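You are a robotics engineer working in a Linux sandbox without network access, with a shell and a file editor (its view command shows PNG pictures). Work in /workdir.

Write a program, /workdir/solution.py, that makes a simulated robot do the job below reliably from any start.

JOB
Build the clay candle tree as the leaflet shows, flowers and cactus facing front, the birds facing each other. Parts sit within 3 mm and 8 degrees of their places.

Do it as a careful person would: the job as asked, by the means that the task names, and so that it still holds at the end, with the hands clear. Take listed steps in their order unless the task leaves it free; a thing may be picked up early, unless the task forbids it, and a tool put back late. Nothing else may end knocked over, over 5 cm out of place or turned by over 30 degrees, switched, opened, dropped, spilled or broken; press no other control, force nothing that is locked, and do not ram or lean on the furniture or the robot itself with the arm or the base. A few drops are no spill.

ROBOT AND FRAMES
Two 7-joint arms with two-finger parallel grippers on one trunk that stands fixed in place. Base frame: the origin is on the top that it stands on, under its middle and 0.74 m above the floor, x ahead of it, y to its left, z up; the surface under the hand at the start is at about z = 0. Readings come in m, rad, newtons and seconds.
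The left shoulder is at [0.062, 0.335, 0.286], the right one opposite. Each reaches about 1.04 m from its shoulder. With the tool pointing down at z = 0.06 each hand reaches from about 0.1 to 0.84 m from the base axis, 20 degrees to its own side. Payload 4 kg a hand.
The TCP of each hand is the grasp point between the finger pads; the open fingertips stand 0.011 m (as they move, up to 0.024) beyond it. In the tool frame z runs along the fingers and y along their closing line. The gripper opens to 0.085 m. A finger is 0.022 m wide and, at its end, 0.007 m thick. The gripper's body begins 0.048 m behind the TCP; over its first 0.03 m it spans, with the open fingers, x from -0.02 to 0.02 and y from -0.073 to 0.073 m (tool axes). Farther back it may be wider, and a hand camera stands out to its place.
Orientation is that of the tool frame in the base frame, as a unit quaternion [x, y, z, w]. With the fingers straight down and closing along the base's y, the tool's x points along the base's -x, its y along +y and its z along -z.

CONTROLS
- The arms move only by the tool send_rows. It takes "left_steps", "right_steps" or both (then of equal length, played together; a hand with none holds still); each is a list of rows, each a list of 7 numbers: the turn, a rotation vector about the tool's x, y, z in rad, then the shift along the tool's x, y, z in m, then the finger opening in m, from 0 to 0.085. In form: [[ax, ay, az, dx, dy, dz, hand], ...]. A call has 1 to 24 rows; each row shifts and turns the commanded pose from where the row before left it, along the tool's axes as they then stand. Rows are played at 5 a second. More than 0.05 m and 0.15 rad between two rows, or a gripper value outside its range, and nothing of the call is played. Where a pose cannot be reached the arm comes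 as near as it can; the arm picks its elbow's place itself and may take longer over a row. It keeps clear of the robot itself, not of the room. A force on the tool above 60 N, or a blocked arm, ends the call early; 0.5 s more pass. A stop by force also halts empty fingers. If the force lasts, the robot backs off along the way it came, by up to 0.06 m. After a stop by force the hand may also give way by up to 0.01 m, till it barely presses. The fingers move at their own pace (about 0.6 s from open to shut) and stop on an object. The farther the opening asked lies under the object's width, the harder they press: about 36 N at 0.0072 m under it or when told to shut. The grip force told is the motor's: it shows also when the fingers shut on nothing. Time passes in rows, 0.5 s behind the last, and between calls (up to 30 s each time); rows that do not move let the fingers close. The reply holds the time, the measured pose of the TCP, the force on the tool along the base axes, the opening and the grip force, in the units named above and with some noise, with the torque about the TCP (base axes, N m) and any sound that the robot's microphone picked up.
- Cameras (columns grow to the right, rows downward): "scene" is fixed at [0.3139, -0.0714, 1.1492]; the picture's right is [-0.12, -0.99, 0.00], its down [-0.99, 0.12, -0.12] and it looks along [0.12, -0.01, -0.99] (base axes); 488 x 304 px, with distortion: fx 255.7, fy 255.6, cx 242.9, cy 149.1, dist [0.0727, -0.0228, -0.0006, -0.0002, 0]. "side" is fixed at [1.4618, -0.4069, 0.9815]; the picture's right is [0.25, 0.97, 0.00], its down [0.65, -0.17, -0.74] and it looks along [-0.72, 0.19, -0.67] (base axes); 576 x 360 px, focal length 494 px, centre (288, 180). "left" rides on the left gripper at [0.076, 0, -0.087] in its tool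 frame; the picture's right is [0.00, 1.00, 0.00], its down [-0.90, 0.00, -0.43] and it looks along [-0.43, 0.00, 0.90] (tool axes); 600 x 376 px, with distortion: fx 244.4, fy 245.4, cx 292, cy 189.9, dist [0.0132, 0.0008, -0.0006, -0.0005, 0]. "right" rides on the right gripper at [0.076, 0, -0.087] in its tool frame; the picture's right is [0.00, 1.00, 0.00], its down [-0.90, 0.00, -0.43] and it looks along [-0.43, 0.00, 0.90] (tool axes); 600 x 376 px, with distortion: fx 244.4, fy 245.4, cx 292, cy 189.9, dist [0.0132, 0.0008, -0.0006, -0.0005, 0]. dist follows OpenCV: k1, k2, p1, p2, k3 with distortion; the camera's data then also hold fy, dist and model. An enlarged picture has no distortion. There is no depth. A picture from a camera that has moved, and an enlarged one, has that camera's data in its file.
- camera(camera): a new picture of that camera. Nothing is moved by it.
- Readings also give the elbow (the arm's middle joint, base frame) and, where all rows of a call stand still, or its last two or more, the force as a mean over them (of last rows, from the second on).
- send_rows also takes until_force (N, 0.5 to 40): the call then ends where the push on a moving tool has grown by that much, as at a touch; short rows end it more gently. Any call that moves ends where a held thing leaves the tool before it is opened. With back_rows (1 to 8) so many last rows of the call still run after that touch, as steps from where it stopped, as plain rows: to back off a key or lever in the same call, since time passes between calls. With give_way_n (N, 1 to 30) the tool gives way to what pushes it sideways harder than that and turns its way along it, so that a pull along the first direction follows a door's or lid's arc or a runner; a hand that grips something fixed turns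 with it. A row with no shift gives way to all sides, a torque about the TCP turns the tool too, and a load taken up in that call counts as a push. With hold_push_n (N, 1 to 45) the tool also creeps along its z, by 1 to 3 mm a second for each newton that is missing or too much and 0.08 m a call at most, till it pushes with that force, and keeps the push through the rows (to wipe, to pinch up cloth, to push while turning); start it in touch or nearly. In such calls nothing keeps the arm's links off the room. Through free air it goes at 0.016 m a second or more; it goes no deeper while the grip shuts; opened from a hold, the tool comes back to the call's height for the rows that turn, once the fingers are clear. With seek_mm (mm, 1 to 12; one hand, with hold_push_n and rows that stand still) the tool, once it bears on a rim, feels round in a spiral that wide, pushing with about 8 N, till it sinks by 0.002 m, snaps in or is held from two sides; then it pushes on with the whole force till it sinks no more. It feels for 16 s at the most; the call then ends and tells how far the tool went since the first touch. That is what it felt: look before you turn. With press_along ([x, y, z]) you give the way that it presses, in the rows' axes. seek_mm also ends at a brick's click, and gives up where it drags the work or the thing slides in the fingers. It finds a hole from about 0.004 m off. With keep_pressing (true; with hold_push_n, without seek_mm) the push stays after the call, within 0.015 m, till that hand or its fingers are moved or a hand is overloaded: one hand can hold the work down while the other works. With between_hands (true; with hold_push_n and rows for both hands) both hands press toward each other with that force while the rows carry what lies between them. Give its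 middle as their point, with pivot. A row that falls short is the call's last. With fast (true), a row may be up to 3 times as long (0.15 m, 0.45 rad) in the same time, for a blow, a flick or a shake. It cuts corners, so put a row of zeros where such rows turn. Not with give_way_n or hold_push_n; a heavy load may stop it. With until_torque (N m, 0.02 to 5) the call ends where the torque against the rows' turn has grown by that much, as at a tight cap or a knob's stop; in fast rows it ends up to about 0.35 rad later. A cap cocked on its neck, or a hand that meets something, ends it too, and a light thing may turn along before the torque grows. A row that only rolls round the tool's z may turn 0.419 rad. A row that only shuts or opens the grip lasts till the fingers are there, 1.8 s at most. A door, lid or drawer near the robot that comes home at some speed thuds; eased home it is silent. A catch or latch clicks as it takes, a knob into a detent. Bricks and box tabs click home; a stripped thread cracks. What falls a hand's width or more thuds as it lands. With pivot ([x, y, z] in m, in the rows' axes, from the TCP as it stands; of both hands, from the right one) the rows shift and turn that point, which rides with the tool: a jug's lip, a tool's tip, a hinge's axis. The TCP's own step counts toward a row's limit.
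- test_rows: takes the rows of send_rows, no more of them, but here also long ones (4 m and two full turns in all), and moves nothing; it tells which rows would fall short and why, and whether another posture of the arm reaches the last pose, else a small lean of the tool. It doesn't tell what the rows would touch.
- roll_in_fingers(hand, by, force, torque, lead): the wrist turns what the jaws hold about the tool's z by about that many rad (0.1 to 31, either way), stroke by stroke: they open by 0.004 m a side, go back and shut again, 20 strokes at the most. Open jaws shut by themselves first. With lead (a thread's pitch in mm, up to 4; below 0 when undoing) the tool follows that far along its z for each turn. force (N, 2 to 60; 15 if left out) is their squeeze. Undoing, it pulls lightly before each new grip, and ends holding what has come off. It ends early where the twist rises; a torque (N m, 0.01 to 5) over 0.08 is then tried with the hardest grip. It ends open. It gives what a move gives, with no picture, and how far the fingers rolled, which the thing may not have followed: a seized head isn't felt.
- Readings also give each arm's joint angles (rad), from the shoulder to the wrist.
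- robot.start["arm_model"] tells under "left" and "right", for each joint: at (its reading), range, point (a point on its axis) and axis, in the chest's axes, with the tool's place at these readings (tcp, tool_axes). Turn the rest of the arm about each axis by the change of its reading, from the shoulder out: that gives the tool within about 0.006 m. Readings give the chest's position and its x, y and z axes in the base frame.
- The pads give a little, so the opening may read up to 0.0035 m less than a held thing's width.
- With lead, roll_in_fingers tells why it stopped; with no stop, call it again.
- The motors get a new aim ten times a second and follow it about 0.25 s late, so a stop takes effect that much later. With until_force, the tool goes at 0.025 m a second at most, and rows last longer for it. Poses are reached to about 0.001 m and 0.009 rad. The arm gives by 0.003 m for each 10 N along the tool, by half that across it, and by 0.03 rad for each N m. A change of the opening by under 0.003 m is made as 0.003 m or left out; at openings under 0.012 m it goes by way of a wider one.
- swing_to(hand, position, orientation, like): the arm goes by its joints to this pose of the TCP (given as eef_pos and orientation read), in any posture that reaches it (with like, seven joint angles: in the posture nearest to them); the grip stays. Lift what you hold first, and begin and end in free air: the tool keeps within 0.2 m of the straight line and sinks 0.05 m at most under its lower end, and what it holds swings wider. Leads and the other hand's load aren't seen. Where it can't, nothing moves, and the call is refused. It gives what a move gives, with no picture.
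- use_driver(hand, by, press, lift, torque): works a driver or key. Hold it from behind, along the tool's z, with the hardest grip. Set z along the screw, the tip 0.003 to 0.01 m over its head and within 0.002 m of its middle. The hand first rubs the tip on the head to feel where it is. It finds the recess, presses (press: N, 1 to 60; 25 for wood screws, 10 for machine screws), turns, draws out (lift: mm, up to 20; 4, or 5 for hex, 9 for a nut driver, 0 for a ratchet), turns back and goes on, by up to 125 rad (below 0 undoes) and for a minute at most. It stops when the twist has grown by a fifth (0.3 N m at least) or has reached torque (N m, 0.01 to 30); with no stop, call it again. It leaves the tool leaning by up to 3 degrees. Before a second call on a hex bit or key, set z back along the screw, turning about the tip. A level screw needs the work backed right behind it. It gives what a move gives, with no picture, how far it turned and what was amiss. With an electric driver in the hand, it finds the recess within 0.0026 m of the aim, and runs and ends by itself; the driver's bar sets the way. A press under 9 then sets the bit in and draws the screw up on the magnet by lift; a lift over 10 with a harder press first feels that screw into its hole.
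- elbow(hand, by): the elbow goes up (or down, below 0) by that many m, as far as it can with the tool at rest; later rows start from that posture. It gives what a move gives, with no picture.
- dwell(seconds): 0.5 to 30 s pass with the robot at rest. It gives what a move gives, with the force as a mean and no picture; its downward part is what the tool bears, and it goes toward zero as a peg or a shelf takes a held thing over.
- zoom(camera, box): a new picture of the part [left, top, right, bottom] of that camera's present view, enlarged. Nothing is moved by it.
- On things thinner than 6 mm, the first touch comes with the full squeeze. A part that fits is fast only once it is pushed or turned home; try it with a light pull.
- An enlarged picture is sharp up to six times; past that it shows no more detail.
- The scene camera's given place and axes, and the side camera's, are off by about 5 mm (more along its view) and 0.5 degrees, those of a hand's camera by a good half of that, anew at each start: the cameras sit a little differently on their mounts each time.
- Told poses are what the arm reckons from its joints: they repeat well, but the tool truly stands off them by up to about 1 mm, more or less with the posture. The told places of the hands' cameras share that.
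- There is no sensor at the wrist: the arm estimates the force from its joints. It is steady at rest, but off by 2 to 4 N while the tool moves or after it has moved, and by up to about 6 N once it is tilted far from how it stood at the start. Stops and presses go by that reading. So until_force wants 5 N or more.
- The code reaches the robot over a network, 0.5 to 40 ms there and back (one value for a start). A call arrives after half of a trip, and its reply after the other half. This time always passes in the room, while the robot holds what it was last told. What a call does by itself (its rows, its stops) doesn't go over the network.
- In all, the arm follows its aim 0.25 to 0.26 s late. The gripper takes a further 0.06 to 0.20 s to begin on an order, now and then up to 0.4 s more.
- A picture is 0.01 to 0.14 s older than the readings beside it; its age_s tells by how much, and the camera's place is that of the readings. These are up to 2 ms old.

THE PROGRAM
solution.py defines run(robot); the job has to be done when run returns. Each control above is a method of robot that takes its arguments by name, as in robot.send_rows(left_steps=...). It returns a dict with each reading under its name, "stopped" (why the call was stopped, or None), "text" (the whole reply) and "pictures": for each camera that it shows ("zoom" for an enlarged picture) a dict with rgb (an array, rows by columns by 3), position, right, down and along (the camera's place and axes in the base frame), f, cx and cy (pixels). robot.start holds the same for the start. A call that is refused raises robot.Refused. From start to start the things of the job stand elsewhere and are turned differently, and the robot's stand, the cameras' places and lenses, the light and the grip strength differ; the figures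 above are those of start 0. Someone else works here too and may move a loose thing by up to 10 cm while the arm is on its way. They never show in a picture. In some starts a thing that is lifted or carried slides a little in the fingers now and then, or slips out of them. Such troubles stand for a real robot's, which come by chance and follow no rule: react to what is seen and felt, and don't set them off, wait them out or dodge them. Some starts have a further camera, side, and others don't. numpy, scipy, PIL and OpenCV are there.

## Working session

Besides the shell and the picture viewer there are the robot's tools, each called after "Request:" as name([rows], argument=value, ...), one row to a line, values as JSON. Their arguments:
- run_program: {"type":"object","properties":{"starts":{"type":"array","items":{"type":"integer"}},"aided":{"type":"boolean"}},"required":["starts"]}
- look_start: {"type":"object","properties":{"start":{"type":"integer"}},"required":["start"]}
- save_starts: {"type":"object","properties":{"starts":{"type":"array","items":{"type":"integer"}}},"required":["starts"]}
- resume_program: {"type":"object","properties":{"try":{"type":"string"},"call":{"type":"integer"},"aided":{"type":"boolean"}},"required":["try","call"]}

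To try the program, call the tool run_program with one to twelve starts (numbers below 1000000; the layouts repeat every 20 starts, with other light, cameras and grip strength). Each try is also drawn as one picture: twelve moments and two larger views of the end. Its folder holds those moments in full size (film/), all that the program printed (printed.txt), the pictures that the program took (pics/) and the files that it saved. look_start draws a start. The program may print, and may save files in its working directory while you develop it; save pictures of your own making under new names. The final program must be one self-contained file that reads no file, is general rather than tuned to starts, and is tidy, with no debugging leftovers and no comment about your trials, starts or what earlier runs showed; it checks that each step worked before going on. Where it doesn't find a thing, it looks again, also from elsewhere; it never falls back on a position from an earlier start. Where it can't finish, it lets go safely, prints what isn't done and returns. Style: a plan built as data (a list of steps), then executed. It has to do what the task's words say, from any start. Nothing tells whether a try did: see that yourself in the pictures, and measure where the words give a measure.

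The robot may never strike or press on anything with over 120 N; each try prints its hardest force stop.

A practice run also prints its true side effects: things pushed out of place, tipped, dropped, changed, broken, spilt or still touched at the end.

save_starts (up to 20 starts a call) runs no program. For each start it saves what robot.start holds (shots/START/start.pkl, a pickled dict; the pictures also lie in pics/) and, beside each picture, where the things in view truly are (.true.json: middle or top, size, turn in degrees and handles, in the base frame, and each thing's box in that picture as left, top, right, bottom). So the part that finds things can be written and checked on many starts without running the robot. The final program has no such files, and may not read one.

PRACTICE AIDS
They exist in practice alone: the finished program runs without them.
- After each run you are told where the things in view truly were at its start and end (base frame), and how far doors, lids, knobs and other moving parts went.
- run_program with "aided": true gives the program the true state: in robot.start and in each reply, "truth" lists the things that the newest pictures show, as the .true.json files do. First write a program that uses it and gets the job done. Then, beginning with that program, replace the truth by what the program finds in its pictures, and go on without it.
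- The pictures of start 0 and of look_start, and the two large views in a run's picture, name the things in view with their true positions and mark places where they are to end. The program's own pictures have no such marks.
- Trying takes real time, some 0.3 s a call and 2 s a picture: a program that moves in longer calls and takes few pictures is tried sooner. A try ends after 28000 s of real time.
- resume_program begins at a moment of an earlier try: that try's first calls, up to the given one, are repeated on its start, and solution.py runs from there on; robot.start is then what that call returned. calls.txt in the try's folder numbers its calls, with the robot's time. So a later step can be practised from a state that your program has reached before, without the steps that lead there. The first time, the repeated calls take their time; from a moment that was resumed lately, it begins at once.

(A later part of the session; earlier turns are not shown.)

```bash
cd /workdir; cat src/00_head.py src/10_solids.py src/20_kit.py
```

```text
"""Builds the clay candle tree of the leaflet with two arms, guided by the hand cameras.

The parts are modelled as unions of simple solids. They are found by colour, measured by
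fitting their outlines to enlarged pictures, and moved along paths that are checked against
everything known to stand on the table. Lengths are in metres, unless they say mm.
"""
import copy
import functools
import itertools
from collections import Counter, namedtuple

import cv2
import numpy as np
from scipy.spatial import cKDTree
from scipy.spatial.transform import Rotation

MM = 1e-3
DEG = np.pi / 180
UP = np.array([0.0, 0.0, 1.0])
UPRIGHT = 0.55  # a part that leans less than this stands, or comes to stand


# ---------------------------------------------------------------- poses (4 x 4 matrices)

def pose(position=(0, 0, 0), turn=(0, 0, 0)):
    """A pose from a position and a rotation vector or matrix."""
    result = np.eye(4)
    turn = np.asarray(turn, float)
    result[:3, :3] = turn if turn.ndim == 2 else cv2.Rodrigues(turn)[0]
    result[:3, 3] = position
    return result


def yawed(angle):
    return pose(turn=(0, 0, angle))


def inverse(frame):
    return pose(-frame[:3, :3].T @ frame[:3, 3], frame[:3, :3].T)


def apply(frame, points):
    return np.asarray(points) @ frame[:3, :3].T + frame[:3, 3]


def shifted(frame, shift):
    return pose(shift) @ frame


def raised(frame, height):
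    return shifted(frame, UP * height)


def turn_vector(matrix):
    return Rotation.from_matrix(matrix[..., :3, :3]).as_rotvec()


def gap_between(one, other):
    """Distance and angle between two poses."""
    change = inverse(one) @ other
    return np.linalg.norm(change[:3, 3]), np.linalg.norm(turn_vector(change))


def blend(one, other, share):
    turn = turn_vector(inverse(one) @ other) * share
    return shifted(one @ pose(turn=turn), (other[:3, 3] - one[:3, 3]) * share)


def yaw_of(frame):
    return np.arctan2(frame[1, 0], frame[0, 0])


def flattened(frame):
    return pose(frame[:3, 3] * (1, 1, 0), UP * yaw_of(frame))


def lean_of(frame):
    return np.arccos(np.clip(frame[2, 2], -1, 1))


def unit(vectors):
    return vectors / (np.linalg.norm(vectors, axis=-1, keepdims=True) + 1e-12)


def frame_about(axis):
    """A rotation matrix whose third column is the given direction."""
    axis = unit(np.asarray(axis, float))
    side = unit(np.cross([0, 1, 0] if abs(axis[1]) < 0.9 else [1, 0, 0], axis))
    return np.stack([side, np.cross(axis, side), axis], 1)


def wrap(angle, period=2 * np.pi):
    return (angle + period / 2) % period - period / 2


def grid(*axes):
    return np.stack(np.meshgrid(*axes, indexing="ij"), -1).reshape(-1, len(axes))


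# ---------------------------------------------------------------- solids (given in mm)

BLUE, GREEN, YELLOW, ORANGE, RED, PINK, WHITE, BLACK, SHADE, LIGHT, UNKNOWN = range(11)
Solid = namedtuple("Solid", "form colour centre axes taper")
CUBE = grid([-1, 1], [-1, 1], [-1, 1])


def ball(colour, centre, radii, slope=0):
    """An ellipsoid whose x axis rises by slope degrees."""
    axes = pose(turn=(0, -slope * DEG, 0))[:3, :3] * radii
    return [Solid("ball", colour, np.array(centre) * MM, axes * MM, 0)]


def box(colour, centre, halves, slope=0):
    return [ball(colour, centre, halves, slope)[0]._replace(form="box")]


def cone(colour, start, end, radius, end_radius):
    half = np.subtract(end, start) / 2
    mean = (radius + end_radius) / 2
    axes = frame_about(half) * (mean, mean, np.linalg.norm(half))
    return [Solid("cone", colour, (start + half) * MM, axes * MM, end_radius / mean - 1)]


def lathe(colour, profile, at=(0, 0, 0)):
    """A turned shape from (height, radius) pairs."""
    return [solid for (z0, r0), (z1, r1) in zip(profile, profile[1:]) if z1 > z0
            for solid in cone(colour, at + UP * z0, at + UP * z1, r0, r1)]


def turned(solids, frame):
    return [s._replace(centre=apply(frame, s.centre), axes=frame[:3, :3] @ s.axes) for s in solids]


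def both_ways(solids):
    """The solids together with their copy turned half round."""
    return solids + turned(solids, yawed(np.pi))


def first_hit(solid, origin, x, y, z):
    """Where rays (x, y, z) from origin, all in the solid's unit frame, enter it; else inf."""
    ox, oy, oz = origin
    if solid.form == "box":
        planes = [((-1 - o) / d, (1 - o) / d) for o, d in zip(origin, (x, y, z))]
        near = np.max([np.minimum(*pair) for pair in planes], 0)
        return np.where(near < np.min([np.maximum(*pair) for pair in planes], 0), near, np.inf)
    if solid.form == "ball":
        a, b = x * x + y * y + z * z, ox * x + oy * y + oz * z
        entry = (-b - np.sqrt(b * b - a * (origin @ origin - 1))) / a
        return np.where(entry > 0, entry, np.inf)
    radius, growth = 1 + solid.taper * oz, solid.taper * z
    a, b = x * x + y * y - growth * growth, ox * x + oy * y - radius * growth
    wall = (-b - np.sqrt(b * b - a * (ox * ox + oy * oy - radius * radius))) / a
    wall = np.where(np.abs(oz + wall * z) <= 1, wall, np.inf)
    cap = (np.sign(oz) - oz) / z
    on_cap = np.hypot(ox + cap * x, oy + cap * y) <= 1 + solid.taper * np.sign(oz)
    return np.minimum(wall, np.where(on_cap, cap, np.inf))


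def surface_points(solids, spacing):
    """Points all over the solids' surfaces, about spacing apart."""
    clouds = []
    for solid in solids:
        reach = np.linalg.norm(solid.axes, axis=0) * (1 + abs(solid.taper))
        points = grid(*[np.linspace(-1, 1, int(3 * r / spacing) + 2) for r in reach])
        points = points[np.abs(points).max(1) > 0.999]
        if solid.form == "ball":
            points = unit(points)
        elif solid.form == "cone":
            flat = points[:, :2]
            size = np.abs(flat).max(1) * (1 + solid.taper * points[:, 2])
            points[:, :2] = unit(flat) * size[:, None]
        clouds.append(points @ solid.axes.T + solid.centre)
    cloud = np.concatenate(clouds)
    return cloud[np.unique(np.round(cloud / spacing), axis=0, return_index=True)[1]]



# ---------------------------------------------------------------- the kit (mm)

PIN_HEIGHT, HUB_HEIGHT, TALL_BEAD_HEIGHT, SHORT_BEAD_HEIGHT = 13, 26, 42, 22
DISC_TOP, TRUNK_TOP, STACK_TOP, ROD_TOP = 23, 76, 192, 205
CUP_TOP, CUP_FLOOR = 36, 22
FRONT_PIN, SIDE_PIN = (0, -61, DISC_TOP), (43.1, -43.1, DISC_TOP)
INNER_SEAT, MIDDLE_SEAT, OUTER_SEAT, BIRD_SEAT = (56, 0, 21), (102, 0, 27), (152, 0, 44), (74, 0, 36)


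def left(place):
    return (-place[0], *place[1:])


def pin(at):
    return lathe(BLACK, [(0, 2.5), (9.6, 2.5), (PIN_HEIGHT, 1.2)], at)


def collar(colour):
    return lathe(colour, [(0, 9), (0.6, 9.85), (13, 9.85), (17.2, 9.2)])


def hub(colour, height):
    body = lathe(colour, [(0, 15), (3.2, 18.8), (height - 3.2, 18.8), (height, 15)])
    return body + box(SHADE, (0, 0, height / 2), (4.35, 4.35, height / 2 + 0.02))


def hole_corners(height):
    return [corner for half in (3.2, 3.7, 4.1) for corner in grid([-half, half], [-half, half], [height])]


def foot():
    return (lathe(BLUE, [(0, 78.5), (3, 82.7), (12.6, 84.1), (DISC_TOP, 79.6)])
            + lathe(WHITE, [(DISC_TOP, 34), (36.5, 23), (60, 18), (TRUNK_TOP, 21)])
            + box(BLACK, (0, 0, 131), (4, 4, 56.5)) + box(BLACK, (0, 0, 189.5), (3.1, 3.1, 2.3))
            + pin((0, 0, STACK_TOP)) + pin(FRONT_PIN) + pin(SIDE_PIN) + pin(left(SIDE_PIN)))


def bough(*seats):
    branch, joint = [], (12, 0, 10)
    for x, _, top in seats:
        knee = (x, 0, top - 13)
        branch += cone(WHITE, joint, knee, 8.5, 8.5) + ball(WHITE, knee, 8.5)
        branch += lathe(GREEN, [(-5, 10.8), (-0.5, 10.9), (0, 10.4)], (x, 0, top)) + pin((x, 0, top))
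        joint = knee
    return hub(WHITE, HUB_HEIGHT) + both_ways(branch)


def flower(colour):
    petal, head = ball(colour, (11.6, 0, 0), (6.2, 3.9, 4.6)), ball(WHITE, (0, 0, 0), (6.8, 6.1, 6.8))
    for angle in np.arange(22.5, 360, 45):
        head += turned(petal, pose(turn=(0, angle * DEG, 0)))
    return collar(GREEN) + turned(head, pose(UP * 32 * MM))


def cactus():
    branch = ball(GREEN, (11, 0, 48), (10.3, 3.8, 7.3), 60) + ball(PINK, (16.7, 0, 58.3), 3.2)
    return collar(ORANGE) + ball(GREEN, (0, 0, 30), (11.7, 4.8, 15.8)) + both_ways(branch)


def pineapple():
    return (collar(GREEN) + ball(ORANGE, (0, 0, 29.2), (12.4, 12.4, 14.1))
            + lathe(GREEN, [(40, 3.1), (50, 7.8), (53.7, 2.5)]))


def bird():
    wings = [ball(WHITE, (-2, y, 26), (10.4, 2.3, 5.4), -9.5)[0] for y in (-8.6, 8.6)]
    return (collar(ORANGE) + ball(BLUE, (0, 0, 25), (17.6, 9.3, 9.5), 12) + wings
            + ball(BLUE, (13, 0, 37.9), 7.2) + cone(YELLOW, (20, 0, 38), (26.3, 0, 38), 2.5, 0.2)
            + ball(PINK, (-20, 0, 32), (11.7, 7, 2.8), -41))


def cup():
    return (lathe(YELLOW, [(0, 9), (0.6, 9.85), (14, 9.85), (20, 20.9), (23, 21)])
            + lathe(YELLOW, [(21, 13.5), (CUP_TOP, 14.4)])
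            + lathe(SHADE, [(CUP_TOP - 1, 10.2), (CUP_TOP + 0.02, 10.7)]))


def candle():
    return (lathe(RED, [(0, 7.2), (3, 8.75), (56, 8.85), (59.8, 4.2)])
            + lathe(WHITE, [(59.8, 0.6), (65, 0.6)]))


# The pads close on `width` and reach down to `low`, along one of `directions` (degrees).
Grip = namedtuple("Grip", "low width directions")
ALL_ROUND, ACROSS, LENGTHWISE = range(0, 360, 15), (90, 270), (0, 180)
NEARLY_ACROSS = (75, 90, 105, 255, 270, 285)
ROUGHLY_ACROSS = NEARLY_ACROSS + (60, 120, 240, 300)

# On a fallen part the pads close on `width` at `place`, with their middles nearer to its top by `shift`,
# at one of `angles` to the way that it fell (degrees).
Waist = namedtuple("Waist", "place width shift angles", defaults=[0, ACROSS])


def tipped(points, heading, lean):
    """The pose of a part that lies on the table, fallen by `lean` toward `heading` (degrees)."""
    turn = pose(turn=(0, lean * DEG, 0)) @ yawed(-heading * DEG)
    return raised(turn, -apply(turn, points)[:, 2].min())


class Kind:
    """A sort of part, which looks the same in `symmetry` turns (0: in all).

    It is spotted by patches of `colour` at `marks`; where its outline is round, dark `keys` show
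    its turn. It is built in with the first of its `grips`; a second gets it out of a tight spot.
    It can fall over in the ways of `falls`, and is then taken at one of its `waists`.
    From a lean of `steady` it still rocks back upright.
    """

    def __init__(self, name, solids, symmetry, colour, marks, grips=(), waists=(), falls=(), keys=()):
        self.name, self.solids, self.symmetry, self.colour = name, solids, symmetry, colour
        self.marks, self.keys = np.array(marks) * MM, np.array(keys) * MM
        self.grips, self.waists = grips, waists
        self.points = surface_points(solids, 2.5 * MM)
        self.height, self.has_front = self.points[:, 2].max(), symmetry in (1, 2)
        self.falls = [tipped(self.points, *fall) for fall in falls]
        sole = self.points[self.points[:, 2] < 0.1 * MM]
        self.steady = min(np.arctan2(sole[:, 0].max(), self.points[:, 2].mean()), UPRIGHT) / 2

    def nearest_alike(self, frame, wanted):
        """Of the poses that cannot be told from `frame`, the one nearest to `wanted`."""
        turn = yaw_of(inverse(frame) @ wanted)
        return frame @ yawed(turn - (wrap(turn, 2 * np.pi / self.symmetry) if self.symmetry else 0))


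def bough_kind(name, seats, waists, leans):
    return Kind(name, bough(*seats), 2, GREEN, [*map(left, seats), *seats],
                [Grip(5, 38, ROUGHLY_ACROSS)], waists, [(90, lean) for lean in leans])


def bead_kind(name, colour, height, low):
    return Kind(name, hub(colour, height), 4, colour, [(0, 0, height / 2)],
                [Grip(low, 38, ALL_ROUND)], [Waist((0, 0, height / 2 + 6), 38)], [(90, 90)],
                hole_corners(height))


def flower_kind(name, colour):
    return Kind(name, flower(colour), 2, colour, [(0, 0, 34)],
                [Grip(2.5, 20, NEARLY_ACROSS), Grip(18, 34, LENGTHWISE)],
                [Waist((0, 0, 32), 34, -5), COLLAR], [(90, 99)])


COLLAR = Waist((0, 0, 12), 20, -7)
FOOT = Kind("foot", foot(), 1, BLUE, [(0, 0, 18)],
            keys=[at + UP * z for at in (FRONT_PIN, SIDE_PIN, left(SIDE_PIN)) for z in (2, 6, 10)])
LONG_BOUGH = bough_kind("long bough", [INNER_SEAT, MIDDLE_SEAT, OUTER_SEAT],
                        [Waist((0, 0, 24), 37, 9.5)], (90, 114))
SHORT_BOUGH = bough_kind("short bough", [BIRD_SEAT],
                         [Waist((x, 0, 34), 22, 9) for x in (-74, 74)]
                         + [Waist((x, 0, 15), 18, 0, LENGTHWISE) for x in (-36, 36)], (90, 127.5))
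TALL_BEAD = bead_kind("tall bead", PINK, TALL_BEAD_HEIGHT, 18)
SHORT_BEAD = bead_kind("short bead", GREEN, SHORT_BEAD_HEIGHT, 3)
YELLOW_FLOWER = flower_kind("yellow flower", YELLOW)
PINK_FLOWER = flower_kind("pink flower", PINK)
CACTUS = Kind("cactus", cactus(), 2, GREEN, [(0, 0, 40)],
              [Grip(2.5, 20, NEARLY_ACROSS), Grip(37, 39, LENGTHWISE)],
              [Waist((0, 0, 30), 23, -5), COLLAR], [(90, 100)])
PINEAPPLE = Kind("pineapple", pineapple(), 0, ORANGE, [(0, 0, 29)],
                 [Grip(16, 25, ALL_ROUND)], [Waist((0, 0, 29), 25)], [(90, 85)])
BIRD = Kind("bird", bird(), 1, BLUE, [(5, 0, 29)],
            [Grip(2.5, 20, ACROSS), Grip(24, 55, LENGTHWISE)],
            [Waist((0, 0, 38), 55, -2), COLLAR], [(86, 93), (274, 93)])
CUP = Kind("cup", cup(), 0, YELLOW, [(0, 0, 24)],
           [Grip(25, 28, ALL_ROUND)], [Waist((0, 0, 21.5), 42)], [(90, 60), (90, 117), (90, 180)])
CANDLE = Kind("candle", candle(), 0, RED, [(0, 0, 30)],
              [Grip(28, 18, ALL_ROUND)], [Waist((0, 0, 34), 18)], [(90, 90)])
BOUGHS = (LONG_BOUGH, SHORT_BOUGH)


# ---------------------------------------------------------------- the plan

# A part of `kind` goes on the earlier part `base`, at `place` (mm) and `turn` (degrees) in that
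# part's frame, sliding down by `depth` (mm). The foot's front is its -y.
Step = namedtuple("Step", "name kind base place turn depth")


def on_pin(name, kind, base, place, turn=0):
    return Step(name, kind, base, place, turn, PIN_HEIGHT)


def on_rod(name, kind, height):
    return Step(name, kind, "foot", (0, 0, height), 0, ROD_TOP - height)


def in_cup(name, base):
    return Step(name, CANDLE, base, (0, 0, CUP_FLOOR), 0, CUP_TOP - CUP_FLOOR)


PLAN = [
    on_pin("cactus", CACTUS, "foot", FRONT_PIN),
    on_pin("left pineapple", PINEAPPLE, "foot", left(SIDE_PIN)),
    on_pin("right pineapple", PINEAPPLE, "foot", SIDE_PIN),
    on_rod("long bough", LONG_BOUGH, TRUNK_TOP),
    on_pin("left yellow flower", YELLOW_FLOWER, "long bough", left(INNER_SEAT)),
    on_pin("right yellow flower", YELLOW_FLOWER, "long bough", INNER_SEAT),
    on_pin("left pink flower", PINK_FLOWER, "long bough", left(MIDDLE_SEAT)),
    on_pin("right pink flower", PINK_FLOWER, "long bough", MIDDLE_SEAT),
    on_rod("tall bead", TALL_BEAD, TRUNK_TOP + HUB_HEIGHT),
    on_rod("short bough", SHORT_BOUGH, TRUNK_TOP + HUB_HEIGHT + TALL_BEAD_HEIGHT),
    on_rod("short bead", SHORT_BEAD, STACK_TOP - SHORT_BEAD_HEIGHT),
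    on_pin("left bird", BIRD, "short bough", left(BIRD_SEAT)),
    on_pin("right bird", BIRD, "short bough", BIRD_SEAT, 180),
    on_rod("top cup", CUP, STACK_TOP),
    on_pin("left cup", CUP, "long bough", left(OUTER_SEAT)),
    on_pin("right cup", CUP, "long bough", OUTER_SEAT),
    in_cup("top candle", "top cup"),
    in_cup("left candle", "left cup"),
    in_cup("right candle", "right cup"),
]
KIT = Counter([FOOT] + [step.kind for step in PLAN])


# ---------------------------------------------------------------- the robot and the fixtures (mm)

def fingertip(opening):
    """How far the fingertips stand beyond the TCP; they swing on links 57.5 mm long."""
    return np.sqrt(57.5 ** 2 - (opening / 2 - 5.7) ** 2) - 33


def pad_corners(opening):
    return grid([-11, 11], [-opening / 2, opening / 2], [fingertip(opening)]) * MM


def pads(opening, colour):
    return both_ways(box(colour, (0, opening / 2 + 3.75, fingertip(opening) - 18.75), (11, 3.75, 18.75)))


def hand_solids(opening):
    """The gripper and its camera in the tool frame, beginning with the two pads."""
    inside, tip = opening / 2, fingertip(opening)
    finger = (box(UNKNOWN, (0, inside + 10, tip - 26), (8, 4, 19.5))
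              + box(UNKNOWN, (0, inside + 10, tip - 46), (19, 8, 8))
              + box(UNKNOWN, (0, inside + 19, tip - 51), (14, 13, 7)))
    for x in (-13, 0, 13):
        knuckle = (x * 0.5, 59 + opening / 17, -69 - opening / 4.3)
        finger += (cone(UNKNOWN, (x, inside + 7, tip - 46), (x, 13, -78), 6, 6)
                   + cone(UNKNOWN, (x * 0.5, inside + 26, tip - 51), knuckle, 7, 7)
                   + ball(UNKNOWN, knuckle, 7) + cone(UNKNOWN, knuckle, (0, 30, -85), 7, 7))
    return (pads(opening, UNKNOWN) + both_ways(finger) + box(UNKNOWN, (0, 0, -76), (18, 41, 28))
            + lathe(UNKNOWN, [(-250, 42), (-140, 40), (-98, 38)])
            + box(UNKNOWN, (-42, 0, -103), (14, 20, 21)) + box(UNKNOWN, (81, 0, -99), (19, 16, 18))
            + box(UNKNOWN, (55, 0, -114), (22, 14, 10)) + box(UNKNOWN, (50, 0, -155), (26, 46, 16)))


@functools.cache
def hand_points(opening, spacing):
    return surface_points(hand_solids(opening), spacing * MM)


OPENING_PLAY, LEAST_WIDTH, LOOSE_HEIGHT = 13, 8 * MM, 68 * MM
MAST = (lathe(UNKNOWN, [(0, 53), (35, 53), (45, 46), (90, 36)]) + box(UNKNOWN, (-23, 0, 96), (96, 27, 9))
        + lathe(UNKNOWN, [(85, 36), (120, 30)], (-85, 0, 0))
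        + cone(UNKNOWN, (-2, 0, 100), (-165, 0, 720), 22, 25) + ball(UNKNOWN, (-140, 0, 810), 110))
TABLE_SIZE = np.array([1295, 725]) * MM
LEAFLET_SIZE, LEAFLET_SLOPE = np.array([420, 297]), 55 * DEG
LEAFLET_FACE = pose(turn=(LEAFLET_SLOPE, 0, 0))
LEAFLET = (turned(box(UNKNOWN, (0, 148, -3), (218, 158, 10)), LEAFLET_FACE)
           + box(UNKNOWN, (0, 180, 90), (200, 45, 90)))
```

```bash
cd /workdir; cat src/30_view.py src/40_measure.py
```

```text
# ---------------------------------------------------------------- pictures

class View:
    """A pinhole picture; frame holds the camera's right, down and along axes and its place.

    `grey` is how the table top comes out in it, and `robot` the robot's solids at the time.
    """

    def __init__(self, frame, focal, centre, size, rgb=None, grey=None, robot=()):
        self.frame, self.focal, self.centre = frame, focal, np.array(centre, float)
        self.size, self.rgb, self.grey, self.robot = np.array(size), rgb, grey, list(robot)

    @property
    def eye(self):
        return self.frame[:3, 3]

    @classmethod
    def of(cls, picture, grey=None, robot=()):
        rgb, focal = np.ascontiguousarray(picture["rgb"]), picture["f"]
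        centre = picture["cx"], picture["cy"]
        if picture.get("dist") is not None:
            lens = np.array([[focal, 0, centre[0]], [0, picture.get("fy", focal), centre[1]], UP])
            ideal = np.array([[focal, 0, centre[0]], [0, focal, centre[1]], UP])
            rgb = cv2.undistort(rgb, lens, np.array(picture["dist"], float), None, ideal)
        return cls(told_frame(picture), focal, centre, rgb.shape[1::-1], rgb.astype(np.float32), grey, robot)

    def local(self, points):
        return (points - self.eye) @ self.frame[:3, :3]

    def project(self, points):
        local = self.local(points)
        return local[..., :2] / np.maximum(local[..., 2:], 1e-3) * self.focal + self.centre

    def rays(self, pixels):
        """Directions through pixels, scaled to unit depth."""
        flat = (pixels - self.centre) / self.focal
        return flat @ self.frame[:3, :2].T + self.frame[:3, 2]

    def on_level(self, pixels, height):
        rays = self.rays(pixels)
        return self.eye + rays * (height - self.eye[2]) / np.minimum(rays[..., 2:], -1e-3)

    def shows(self, pixels, margin=0):
        return ((pixels > margin) & (pixels < self.size - margin)).all(-1)

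    def sample(self, pixels, image=None):
        """Colours, or the values of another image, at a two-dimensional array of pixels."""
        return cv2.remap(self.rgb if image is None else image, (pixels - 0.5).astype(np.float32), None,
                         cv2.INTER_LINEAR, borderMode=cv2.BORDER_REPLICATE)

    def look_up(self, image, points):
        """The values of an image of this view's size where it shows the points."""
        x, y = np.moveaxis(np.clip(self.project(points), 0, self.size - 1).astype(int), -1, 0)
        return image[y, x]

    def blank(self):
        """The picture's border, and what is left empty once its distortion is taken out."""
        empty = np.pad(~self.rgb.any(2), 1, constant_values=True).astype(np.uint8)
        return cv2.dilate(empty, np.ones((5, 5)))[1:-1, 1:-1] > 0

    def moved(self, mount):
        return View(self.frame @ mount, self.focal, self.centre, self.size, self.rgb, self.grey, self.robot)

    def window(self, points, pixels, whole=False):
        """A slightly rolled virtual view of about so many pixels around the points.

        It is cut to the picture unless `whole` is asked for, and None if they are out of sight.
        """
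        seen = self.project(points)
        low, high = np.maximum(seen.min(0) - 3, 0), np.minimum(seen.max(0) + 3, self.size)
        if (high - low < 4).any() or (whole and self.local(points)[:, 2].min() < 0.02):
            return None
        if whole:
            low, high = seen.min(0) - 3, seen.max(0) + 3
        roll = yawed(0.2)
        corners = (grid(*zip(low, high)) - self.centre) @ roll[:2, :2]
        scale = min(1.5, np.sqrt(pixels / np.prod(np.ptp(corners, axis=0))))
        size = np.ceil(np.ptp(corners, axis=0) * scale).astype(int)
        return View(self.frame @ roll, self.focal * scale, -corners.min(0) * scale, size)


def told_frame(picture):
    axes = np.stack([picture["right"], picture["down"], picture["along"]], 1)
    return pose(picture["position"], Rotation.from_matrix(axes).as_matrix())


def pixel_grid(view):
    return np.dstack(np.meshgrid(*map(np.arange, view.size))) + 0.5


def corners_of(solids):
    _, _, centres, axes, tapers = map(np.array, zip(*solids))
    cubes = CUBE * (1 + np.abs(tapers)[:, None, None] * (1, 1, 0))
    return (centres[:, None] + cubes @ axes.transpose(0, 2, 1)).reshape(-1, 3)


def render(view, solids):
    """The depth and the number of the nearest solid (or -1) at each pixel."""
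    width, height = view.size
    depth, which = np.full((height, width), np.inf), np.full((height, width), -1)
    xs, ys = ((np.arange(n) + 0.5 - c) / view.focal for n, c in zip(view.size, view.centre))
    corners = corners_of(solids).reshape(-1, 8, 3)
    pixels, ahead = view.project(corners), view.local(corners)[..., 2].max(1) > 0
    lows = np.clip(pixels.min(1), 0, view.size).astype(int)
    highs = np.clip(pixels.max(1) + 1, 0, view.size).astype(int)
    for number in np.flatnonzero((highs > lows).all(1) & ahead):
        solid, (x0, y0), (x1, y1) = solids[number], lows[number], highs[number]
        shrink = np.linalg.inv(solid.axes)
        rays = [a * xs[x0:x1] + (b * ys[y0:y1, None] + c)
                for a, b, c in shrink @ view.frame[:3, :3]]
        with np.errstate(invalid="ignore", divide="ignore"):
            hit = first_hit(solid, shrink @ (view.eye - solid.centre), *rays)
        patch = np.s_[y0:y1, x0:x1]
        nearer = (hit > 0) & (hit < depth[patch])
        depth[patch][nearer], which[patch][nearer] = hit[nearer], number
    return depth, which


def covered(view, solids, above=-np.inf):
    """The pixels that the solids cover or nearly cover, where they are higher than `above`."""
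    small = View(view.frame, view.focal / 2, view.centre / 2, view.size // 2)
    depth, which = render(small, solids)
    heights = small.eye[2] + small.rays(pixel_grid(small))[..., 2] * np.minimum(depth, 9)
    size = 2 * int(0.012 * small.focal + 1) + 1
    mask = cv2.dilate(((which >= 0) & (heights > above)).astype(np.uint8), np.ones((size, size)))
    return cv2.resize(mask, tuple(view.size), interpolation=cv2.INTER_NEAREST) > 0


Outline = namedtuple("Outline", "points normals inner outer solid length")


def outline(view, solids, others=(), pixels=50000):
    """The visible colour edges of the solids, with the colours on their two sides."""
    window = view.window(corners_of(solids), pixels)
    if window is None:
        return None
    every = list(solids) + list(others) + view.robot
    depth, which = render(window, every)
    colours = np.array([solid.colour for solid in every] + [UNKNOWN])[which]
    own = (which >= 0) & (which < len(solids))
    regions = np.where(own, colours, np.where(colours == UNKNOWN, UNKNOWN, colours + 16))
    padded = np.pad(regions, 1, mode="edge"), np.pad(depth, 1, mode="edge")
    found = []
    for dx, dy in ((1, 0), (-1, 0), (0, 1), (0, -1)):
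        region, beyond = (np.roll(a, (-dy, -dx), (0, 1))[1:-1, 1:-1] for a in padded)
        mirrored = (region == UNKNOWN) & (beyond < depth + 0.04)  # the pads reflect what they hold
        rows, columns = np.nonzero(own & (region % 16 != colours) & (depth < beyond) & ~mirrored)
        found.append(np.stack([columns + 0.5 + dx / 2, rows + 0.5 + dy / 2, columns, rows,
                               region[rows, columns] % 16], 1))
    found = np.concatenate(found)
    columns, rows, outer = found[:, 2:].astype(int).T
    inner, normals = colours[rows, columns], np.zeros((len(found), 2))
    for colour in np.unique(inner):
        soft = cv2.GaussianBlur((regions == colour).astype(np.float32), (0, 0), 1.3)
        mine = inner == colour
        normals[mine] = -np.stack([g[rows[mine], columns[mine]] for g in np.gradient(soft)[::-1]], 1)
    points = window.eye + window.rays(found[:, :2]) * depth[rows, columns, None]
    keep = (np.linalg.norm(normals, axis=1) > 0.12) & view.shows(view.project(points), 4)
    keep &= ~((inner == WHITE) & (outer == UNKNOWN))
    if keep.sum() < 8:
        return None
    length = keep.sum() * view.focal / window.focal
    keep = np.flatnonzero(keep)[::keep.sum() // 700 + 1]
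    normals = unit(normals[keep]) @ window.frame[:3, :2].T @ view.frame[:3, :2]
    return Outline(points[keep], normals, inner[keep], outer[keep], which[rows, columns][keep], length)


HUES = {BLUE: (222, 22), GREEN: (138, 36), YELLOW: (46, 13), ORANGE: (17, 11), RED: (0, 10),
        PINK: (328, 18)}


def ramp(values, low, high):
    return np.clip((values - low) / (high - low), 0, 1)


def colour_shares(rgb, grey, shadows=False):
    """How much each pixel looks like each colour; grey is how the table top comes out.

    With `shadows`, the hues count in dark places too, and what is all but black may be any colour.
    """
    hue, strength, value = np.moveaxis(cv2.cvtColor((rgb / grey).astype(np.float32),
                                                    cv2.COLOR_RGB2HSV), -1, 0)
    vivid = ramp(strength, 0.22, 0.42) * ramp(value * strength, 0.05, 0.12)
    shares = np.zeros(hue.shape + (UNKNOWN + 1,), np.float32)
    tinted = ramp(strength, 0.15, 0.35) * ramp(value * strength, 0.02, 0.05) if shadows else vivid
    for colour, (middle, width) in HUES.items():
        shares[..., colour] = tinted * ramp(np.abs(wrap(hue - middle, 360)), width + 5, width - 3)
    if shadows:
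        shares[..., :WHITE] = np.maximum(shares[..., :WHITE], 0.7 * ramp(value, 0.25, 0.12)[..., None])
    shares[..., BLACK] = (1 - vivid) * ramp(value, 0.7, 0.4)
    shares[..., WHITE] = (1 - vivid) * ramp(value, 0.4, 0.7)
    shares[..., SHADE] = np.clip(1 - value / 1.5, 0, 1)
    shares[..., LIGHT] = (1 - vivid) * ramp(value, 0.95, 1.2)
    return shares


def find_edges(view, edges, pixels, reach, band):
    """How far along its normal each expected edge lies in the picture, and how plain it is.

    An edge is a sharp change with the right colours in bands on its two sides (all in pixels).
    """
    steps = np.arange(-2 * (reach + band) - 2, 2 * (reach + band) + 3) / 2
    rgb = view.sample(pixels[:, None] + steps[:, None] * edges.normals[:, None])
    rows = np.arange(len(pixels))
    beside_black = (edges.inner == BLACK) | (edges.outer == BLACK)
    shares = np.where(beside_black[:, None, None], colour_shares(rgb, view.grey),
                      colour_shares(rgb, view.grey, shadows=True))
    inside = shares[rows, :, edges.inner] - shares[rows, :, edges.outer]
    brightness = np.log(rgb.sum(2) + 30)
    inside = np.where((edges.inner == SHADE)[:, None], -2 * brightness, inside)
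    inside = np.where((edges.outer == SHADE)[:, None], 2 * brightness, inside)
    fall = np.float32([[1] * 2 * band + [0] + [-1] * 2 * band]) / (2 * band)
    contrast = np.clip(cv2.filter2D(inside.astype(np.float32), -1, fall), 0, 1)
    tone = np.sqrt(rgb / view.grey)
    sharpness = np.linalg.norm(np.roll(tone, 2, 1) - np.roll(tone, -2, 1), axis=2)
    nearness = (np.abs(steps) <= reach) * (1 - 0.35 * (steps / reach) ** 2)
    best = (contrast * sharpness / (sharpness + 0.3) * nearness).argmax(1)
    change = np.linalg.norm(np.roll(rgb, 1, 1) - np.roll(rgb, -1, 1), axis=2)
    around = np.clip(best[:, None] + np.arange(-4, 5), 1, len(steps) - 2)
    change = change[rows[:, None], around]
    peak = np.maximum(change - 0.6 * change.max(1, keepdims=True), 0) + 1e-6
    plain = ramp(contrast[rows, best], 0.1, 0.45) * ramp(sharpness[rows, best], 0.04, 0.14)
    return (peak * steps[around]).sum(1) / peak.sum(1), plain


# ---------------------------------------------------------------- measuring

def freedom(frame, shifts, turns):
    """Rows of (shift, turn) in the base frame: likely errors (mm, degrees) along frame's axes."""
    rows = np.diag(np.r_[np.multiply(shifts, MM), np.multiply(turns, DEG)])
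    return (rows @ np.kron(np.eye(2), frame[:3, :3].T))[rows.any(1)]


def nudged(frame, twist):
    return pose(frame[:3, 3] + twist[:3], pose(turn=twist[3:])[:3, :3] @ frame[:3, :3])


FIXED = np.zeros((0, 6))
SLIDE_COST = 0.015
Fit = namedtuple("Fit", "pose agreement length mount mount_free")


def refine(views, solids, guess, free, others=(), reaches=(4, 2, 1), mount_free=FIXED):
    """Moves a part from `guess` till its outline lies on the edges in the views.

    `free` says how the part may be off, and `mount_free` how the camera may be. Edges are
    sought within each of `reaches` (mm) in turn. The result tells what share of the outline
    agrees with the pictures, the outline's length, and how the camera may still be off.
    """
    count = len(free)
    state = np.zeros(count + len(mount_free) + 1)

    def standing():
        mount = nudged(np.eye(4), state[count:-1] @ mount_free)
        return nudged(guess, state[:count] @ free), mount

    for reach in reaches:
        frame, mount = standing()
        drawn = [(view, outline(view.moved(mount), turned(solids, frame), others)) for view in views]
        drawn = [(view, edges, apply(inverse(frame), edges.points)) for view, edges in drawn if edges]
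        for _ in range(3):
            frame, mount = standing()
            normal, pull, agreeing = np.eye(len(state)), -state, np.full(2, (0, 1e-9))
            for view, edges, points in drawn:
                view, points = view.moved(mount), apply(frame, points)
                local = view.local(points)
                scale = view.focal / np.median(local[:, 2]) * MM
                span = max(2, int(reach * scale))
                offset, plain = find_edges(view, edges, view.project(points), span, int(2.5 + 0.4 * scale))
                slope = np.c_[edges.normals, -(edges.normals * local[:, :2]).sum(1) / local[:, 2]]
                slope *= view.focal / local[:, 2:]
                in_base = slope @ view.frame[:3, :3].T
                by_part = np.c_[in_base, np.cross(points - frame[:3, 3], in_base)] @ free.T
                by_mount = -np.c_[slope, np.cross(local, slope)] @ mount_free.T
                noise = np.hypot(0.5, 0.15 * scale)
                rows = np.c_[by_part, by_mount, np.full(len(points), noise)]
                offset = offset - state[-1] * noise
                weight = plain / (1 + (offset / (span / 3 + 0.3)) ** 2)
                weight *= min(edges.length / 15, 50) / len(points) / noise ** 2
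                normal += (rows * weight[:, None]).T @ rows
                pull += rows.T @ (weight * offset)
                close = (plain > 0.3) & (np.abs(offset) < np.hypot(1, 0.5 * scale))
                agreeing += np.multiply(edges.length, (close.mean(), 1))
            state += np.linalg.solve(normal, pull)
    frame, mount = standing()
    doubt = np.linalg.cholesky(np.linalg.inv(normal)[count:-1, count:-1])
    return Fit(frame, agreeing[0] / agreeing[1], agreeing[1], mount, doubt.T @ mount_free)


Match = namedtuple("Match", "score visible pose")


def likeness(view, shares, kind, frame, reach):
    """How well a part covers its colours in the picture, once slid by up to `reach` to suit.

    The UNKNOWN share marks the pixels that tell nothing.
    """
    solids = turned(kind.solids, frame)
    window = view.window(corners_of(solids), 900 + len(kind.points) // 2, whole=True)
    if window is None:
        return Match(0, 0, frame)
    colours = np.array([solid.colour for solid in solids] + [UNKNOWN])[render(window, solids)[1]]
    vivid, body = colours < WHITE, colours != UNKNOWN
    around = (cv2.dilate(body.astype(np.uint8), np.ones((7, 7))) > 0) & ~body
    if not vivid.any():
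        return Match(0, 0, frame)
    slides = grid(*[np.linspace(-reach, reach, 9)] * 2, [0])
    middle = apply(frame, kind.marks.mean(0))
    moves = view.project(middle + slides) - view.project(middle)

    def shares_at(mask, channel):
        pixels = view.project(window.eye + window.rays(np.argwhere(mask)[:, ::-1] + 0.5))
        x, y = np.clip(pixels + moves[:, None], 0, view.size - 1).astype(int).transpose(2, 0, 1)
        return shares[y, x, channel].sum(1)

    expected = vivid.sum() - shares_at(vivid, UNKNOWN)
    agreeing = shares_at(vivid, colours[vivid])
    spilt = sum(shares_at(around, colour) for colour in np.unique(colours[vivid]))
    scores = agreeing / (np.maximum(expected, 0.6 * vivid.sum()) + spilt)
    white = colours == WHITE
    if white.sum() > vivid.sum():
        intruding = shares_at(white, kind.colour) / vivid.sum()
        light = shares_at(white, LIGHT) / (white.sum() - shares_at(white, UNKNOWN) + 1)
        scores = scores * ramp(light, 0, 0.4) + 0.1 - 0.5 * intruding
    best = (scores - 0.2 * np.linalg.norm(slides, axis=1)).argmax()
    return Match(scores[best], expected[len(slides) // 2] / vivid.sum(), shifted(frame, slides[best]))


def patches(view, shares, colour):
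    """The middle pixels of the patches of a colour that are large enough to be part of a part."""
    _, _, sizes, middles = cv2.connectedComponentsWithStats((shares[..., colour] > 0.4).astype(np.uint8))
    middles = middles[1:] + 0.5
    depth = view.local(view.on_level(middles, 0.02))[:, 2]
    return middles[sizes[1:, cv2.CC_STAT_AREA] * (depth / view.focal) ** 2 > (6 * MM) ** 2]


def guesses(view, middles, kind, rest):
    """Poses of a part resting like `rest` that would put its marks on these patches."""
    marks = apply(rest, kind.marks)
    spots = np.array([view.on_level(middles, mark[2]) for mark in marks])

    def frame_for(turn, mark, spot):
        return shifted(yawed(turn) @ rest, spot - apply(yawed(turn), mark))

    if len(marks) == 1:
        count = 16 if kind is BIRD or 0.1 < lean_of(rest) < 3 else 8 if kind.symmetry == 2 else 1
        return [frame_for(turn * np.pi / 8, marks[0], spot) for spot in spots[0] for turn in range(count)]
    frames = []
    for one, other in itertools.combinations(range(len(marks)), 2):
        span = (marks[other] - marks[one]) @ (1, 1j, 0)
        spans = (spots[other] - spots[one][:, None]) @ (1, 1j, 0)
        for first, second in np.argwhere(np.abs(np.abs(spans) - abs(span)) < 0.01) if abs(span) > 0.14 else []:
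            frames.append(frame_for(np.angle(spans[first, second] / span), (marks[one] + marks[other]) / 2,
                                    (spots[one, first] + spots[other, second]) / 2))
    misses = [np.linalg.norm(spots - apply(frame, marks)[:, None], axis=2).min(1) for frame in frames]
    return [frames[number] for number in np.argsort([np.minimum(miss, 0.015).sum() for miss in misses])[:12]]


def keyed_turn(views, kind, frame):
    """Turns a part whose outline is round till its dark keys lie on dark spots of the views."""
    frames = [frame @ yawed(turn) for turn in np.arange(-np.pi, np.pi, 2 * DEG) / kind.symmetry]
    keys = np.array([apply(candidate, kind.keys) for candidate in frames])
    return frames[sum(view.sample(view.project(keys)).sum((1, 2)) for view in views).argmin()]


def grain_of(view, blur):
    """The direction of the edges in a picture, as doubled angles; of length 1 where they are plain."""
    tone = cv2.GaussianBlur(np.sqrt(view.rgb / view.grey).astype(np.float32), (0, 0), blur)
    down, right = np.gradient(tone * blur, axis=(0, 1))
    xx, yy, xy = ((a * b).sum(2) for a, b in ((right, right), (down, down), (right, down)))
    return np.dstack([xx - yy, 2 * xy]) / (xx + yy + 0.015 ** 2)[..., None]


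def slide_between(before, now, solids, centre, free):
    """How a part has moved before a hand's camera: the twist about `centre` that carries its
    edges in one view onto those in the other, and how alike they then are.

    The solids stand as in `before`, and `free` says how they may move.
    """
    now = View(before.frame, now.focal, now.centre, now.size, now.rgb, now.grey)
    depth, which = render(before, solids + before.robot)
    own = (which >= 0) & (which < len(solids))
    scale = before.focal / np.median(depth[own]) * MM
    rim = np.ones((int(scale) + 3,) * 2)
    depth = cv2.erode(np.where(own, depth, 9), rim)
    usable = (depth < 9) & ~before.blank() & (cv2.dilate(np.uint8(which >= len(solids)), rim) == 0)
    chance, best = np.random.default_rng(0), np.zeros((1, len(free)))
    middle, spread = best[0], 1.5 * np.eye(len(free))
    for blur in (0.8, 0.5, 0.3, 0.15):
        old, new = (grain_of(view, max(blur * scale, 1)) for view in (before, now))
        rows, columns = np.nonzero(usable & (np.linalg.norm(old, axis=2) > 0.6))
        rows, columns = (numbers[::len(rows) // 700 + 1] for numbers in (rows, columns))
        if len(rows) < 20:
            return np.zeros(6), 0
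        points = before.eye + before.rays(np.c_[columns, rows] + 0.5) * depth[rows, columns, None]
        for _ in range(4):
            states = np.r_[best[:3], 0 * best[:1], chance.multivariate_normal(middle, spread, 300)]
            twists = (states @ free)[:, None]
            moved = points + twists[..., :3] + np.cross(twists[..., 3:], points - centre)
            likeness = ((now.sample(now.project(moved), new) * old[rows, columns]).sum((1, 2))
                        / (old[rows, columns] ** 2).sum())
            order = np.argsort(SLIDE_COST * np.abs(states).sum(1) - likeness)[:25]
            best = states[order]
            middle, spread = best[:8].mean(0), 1.3 * np.cov(best.T) + 1e-3 * np.eye(len(free))
    return best[0] @ free, likeness[order[0]]
```

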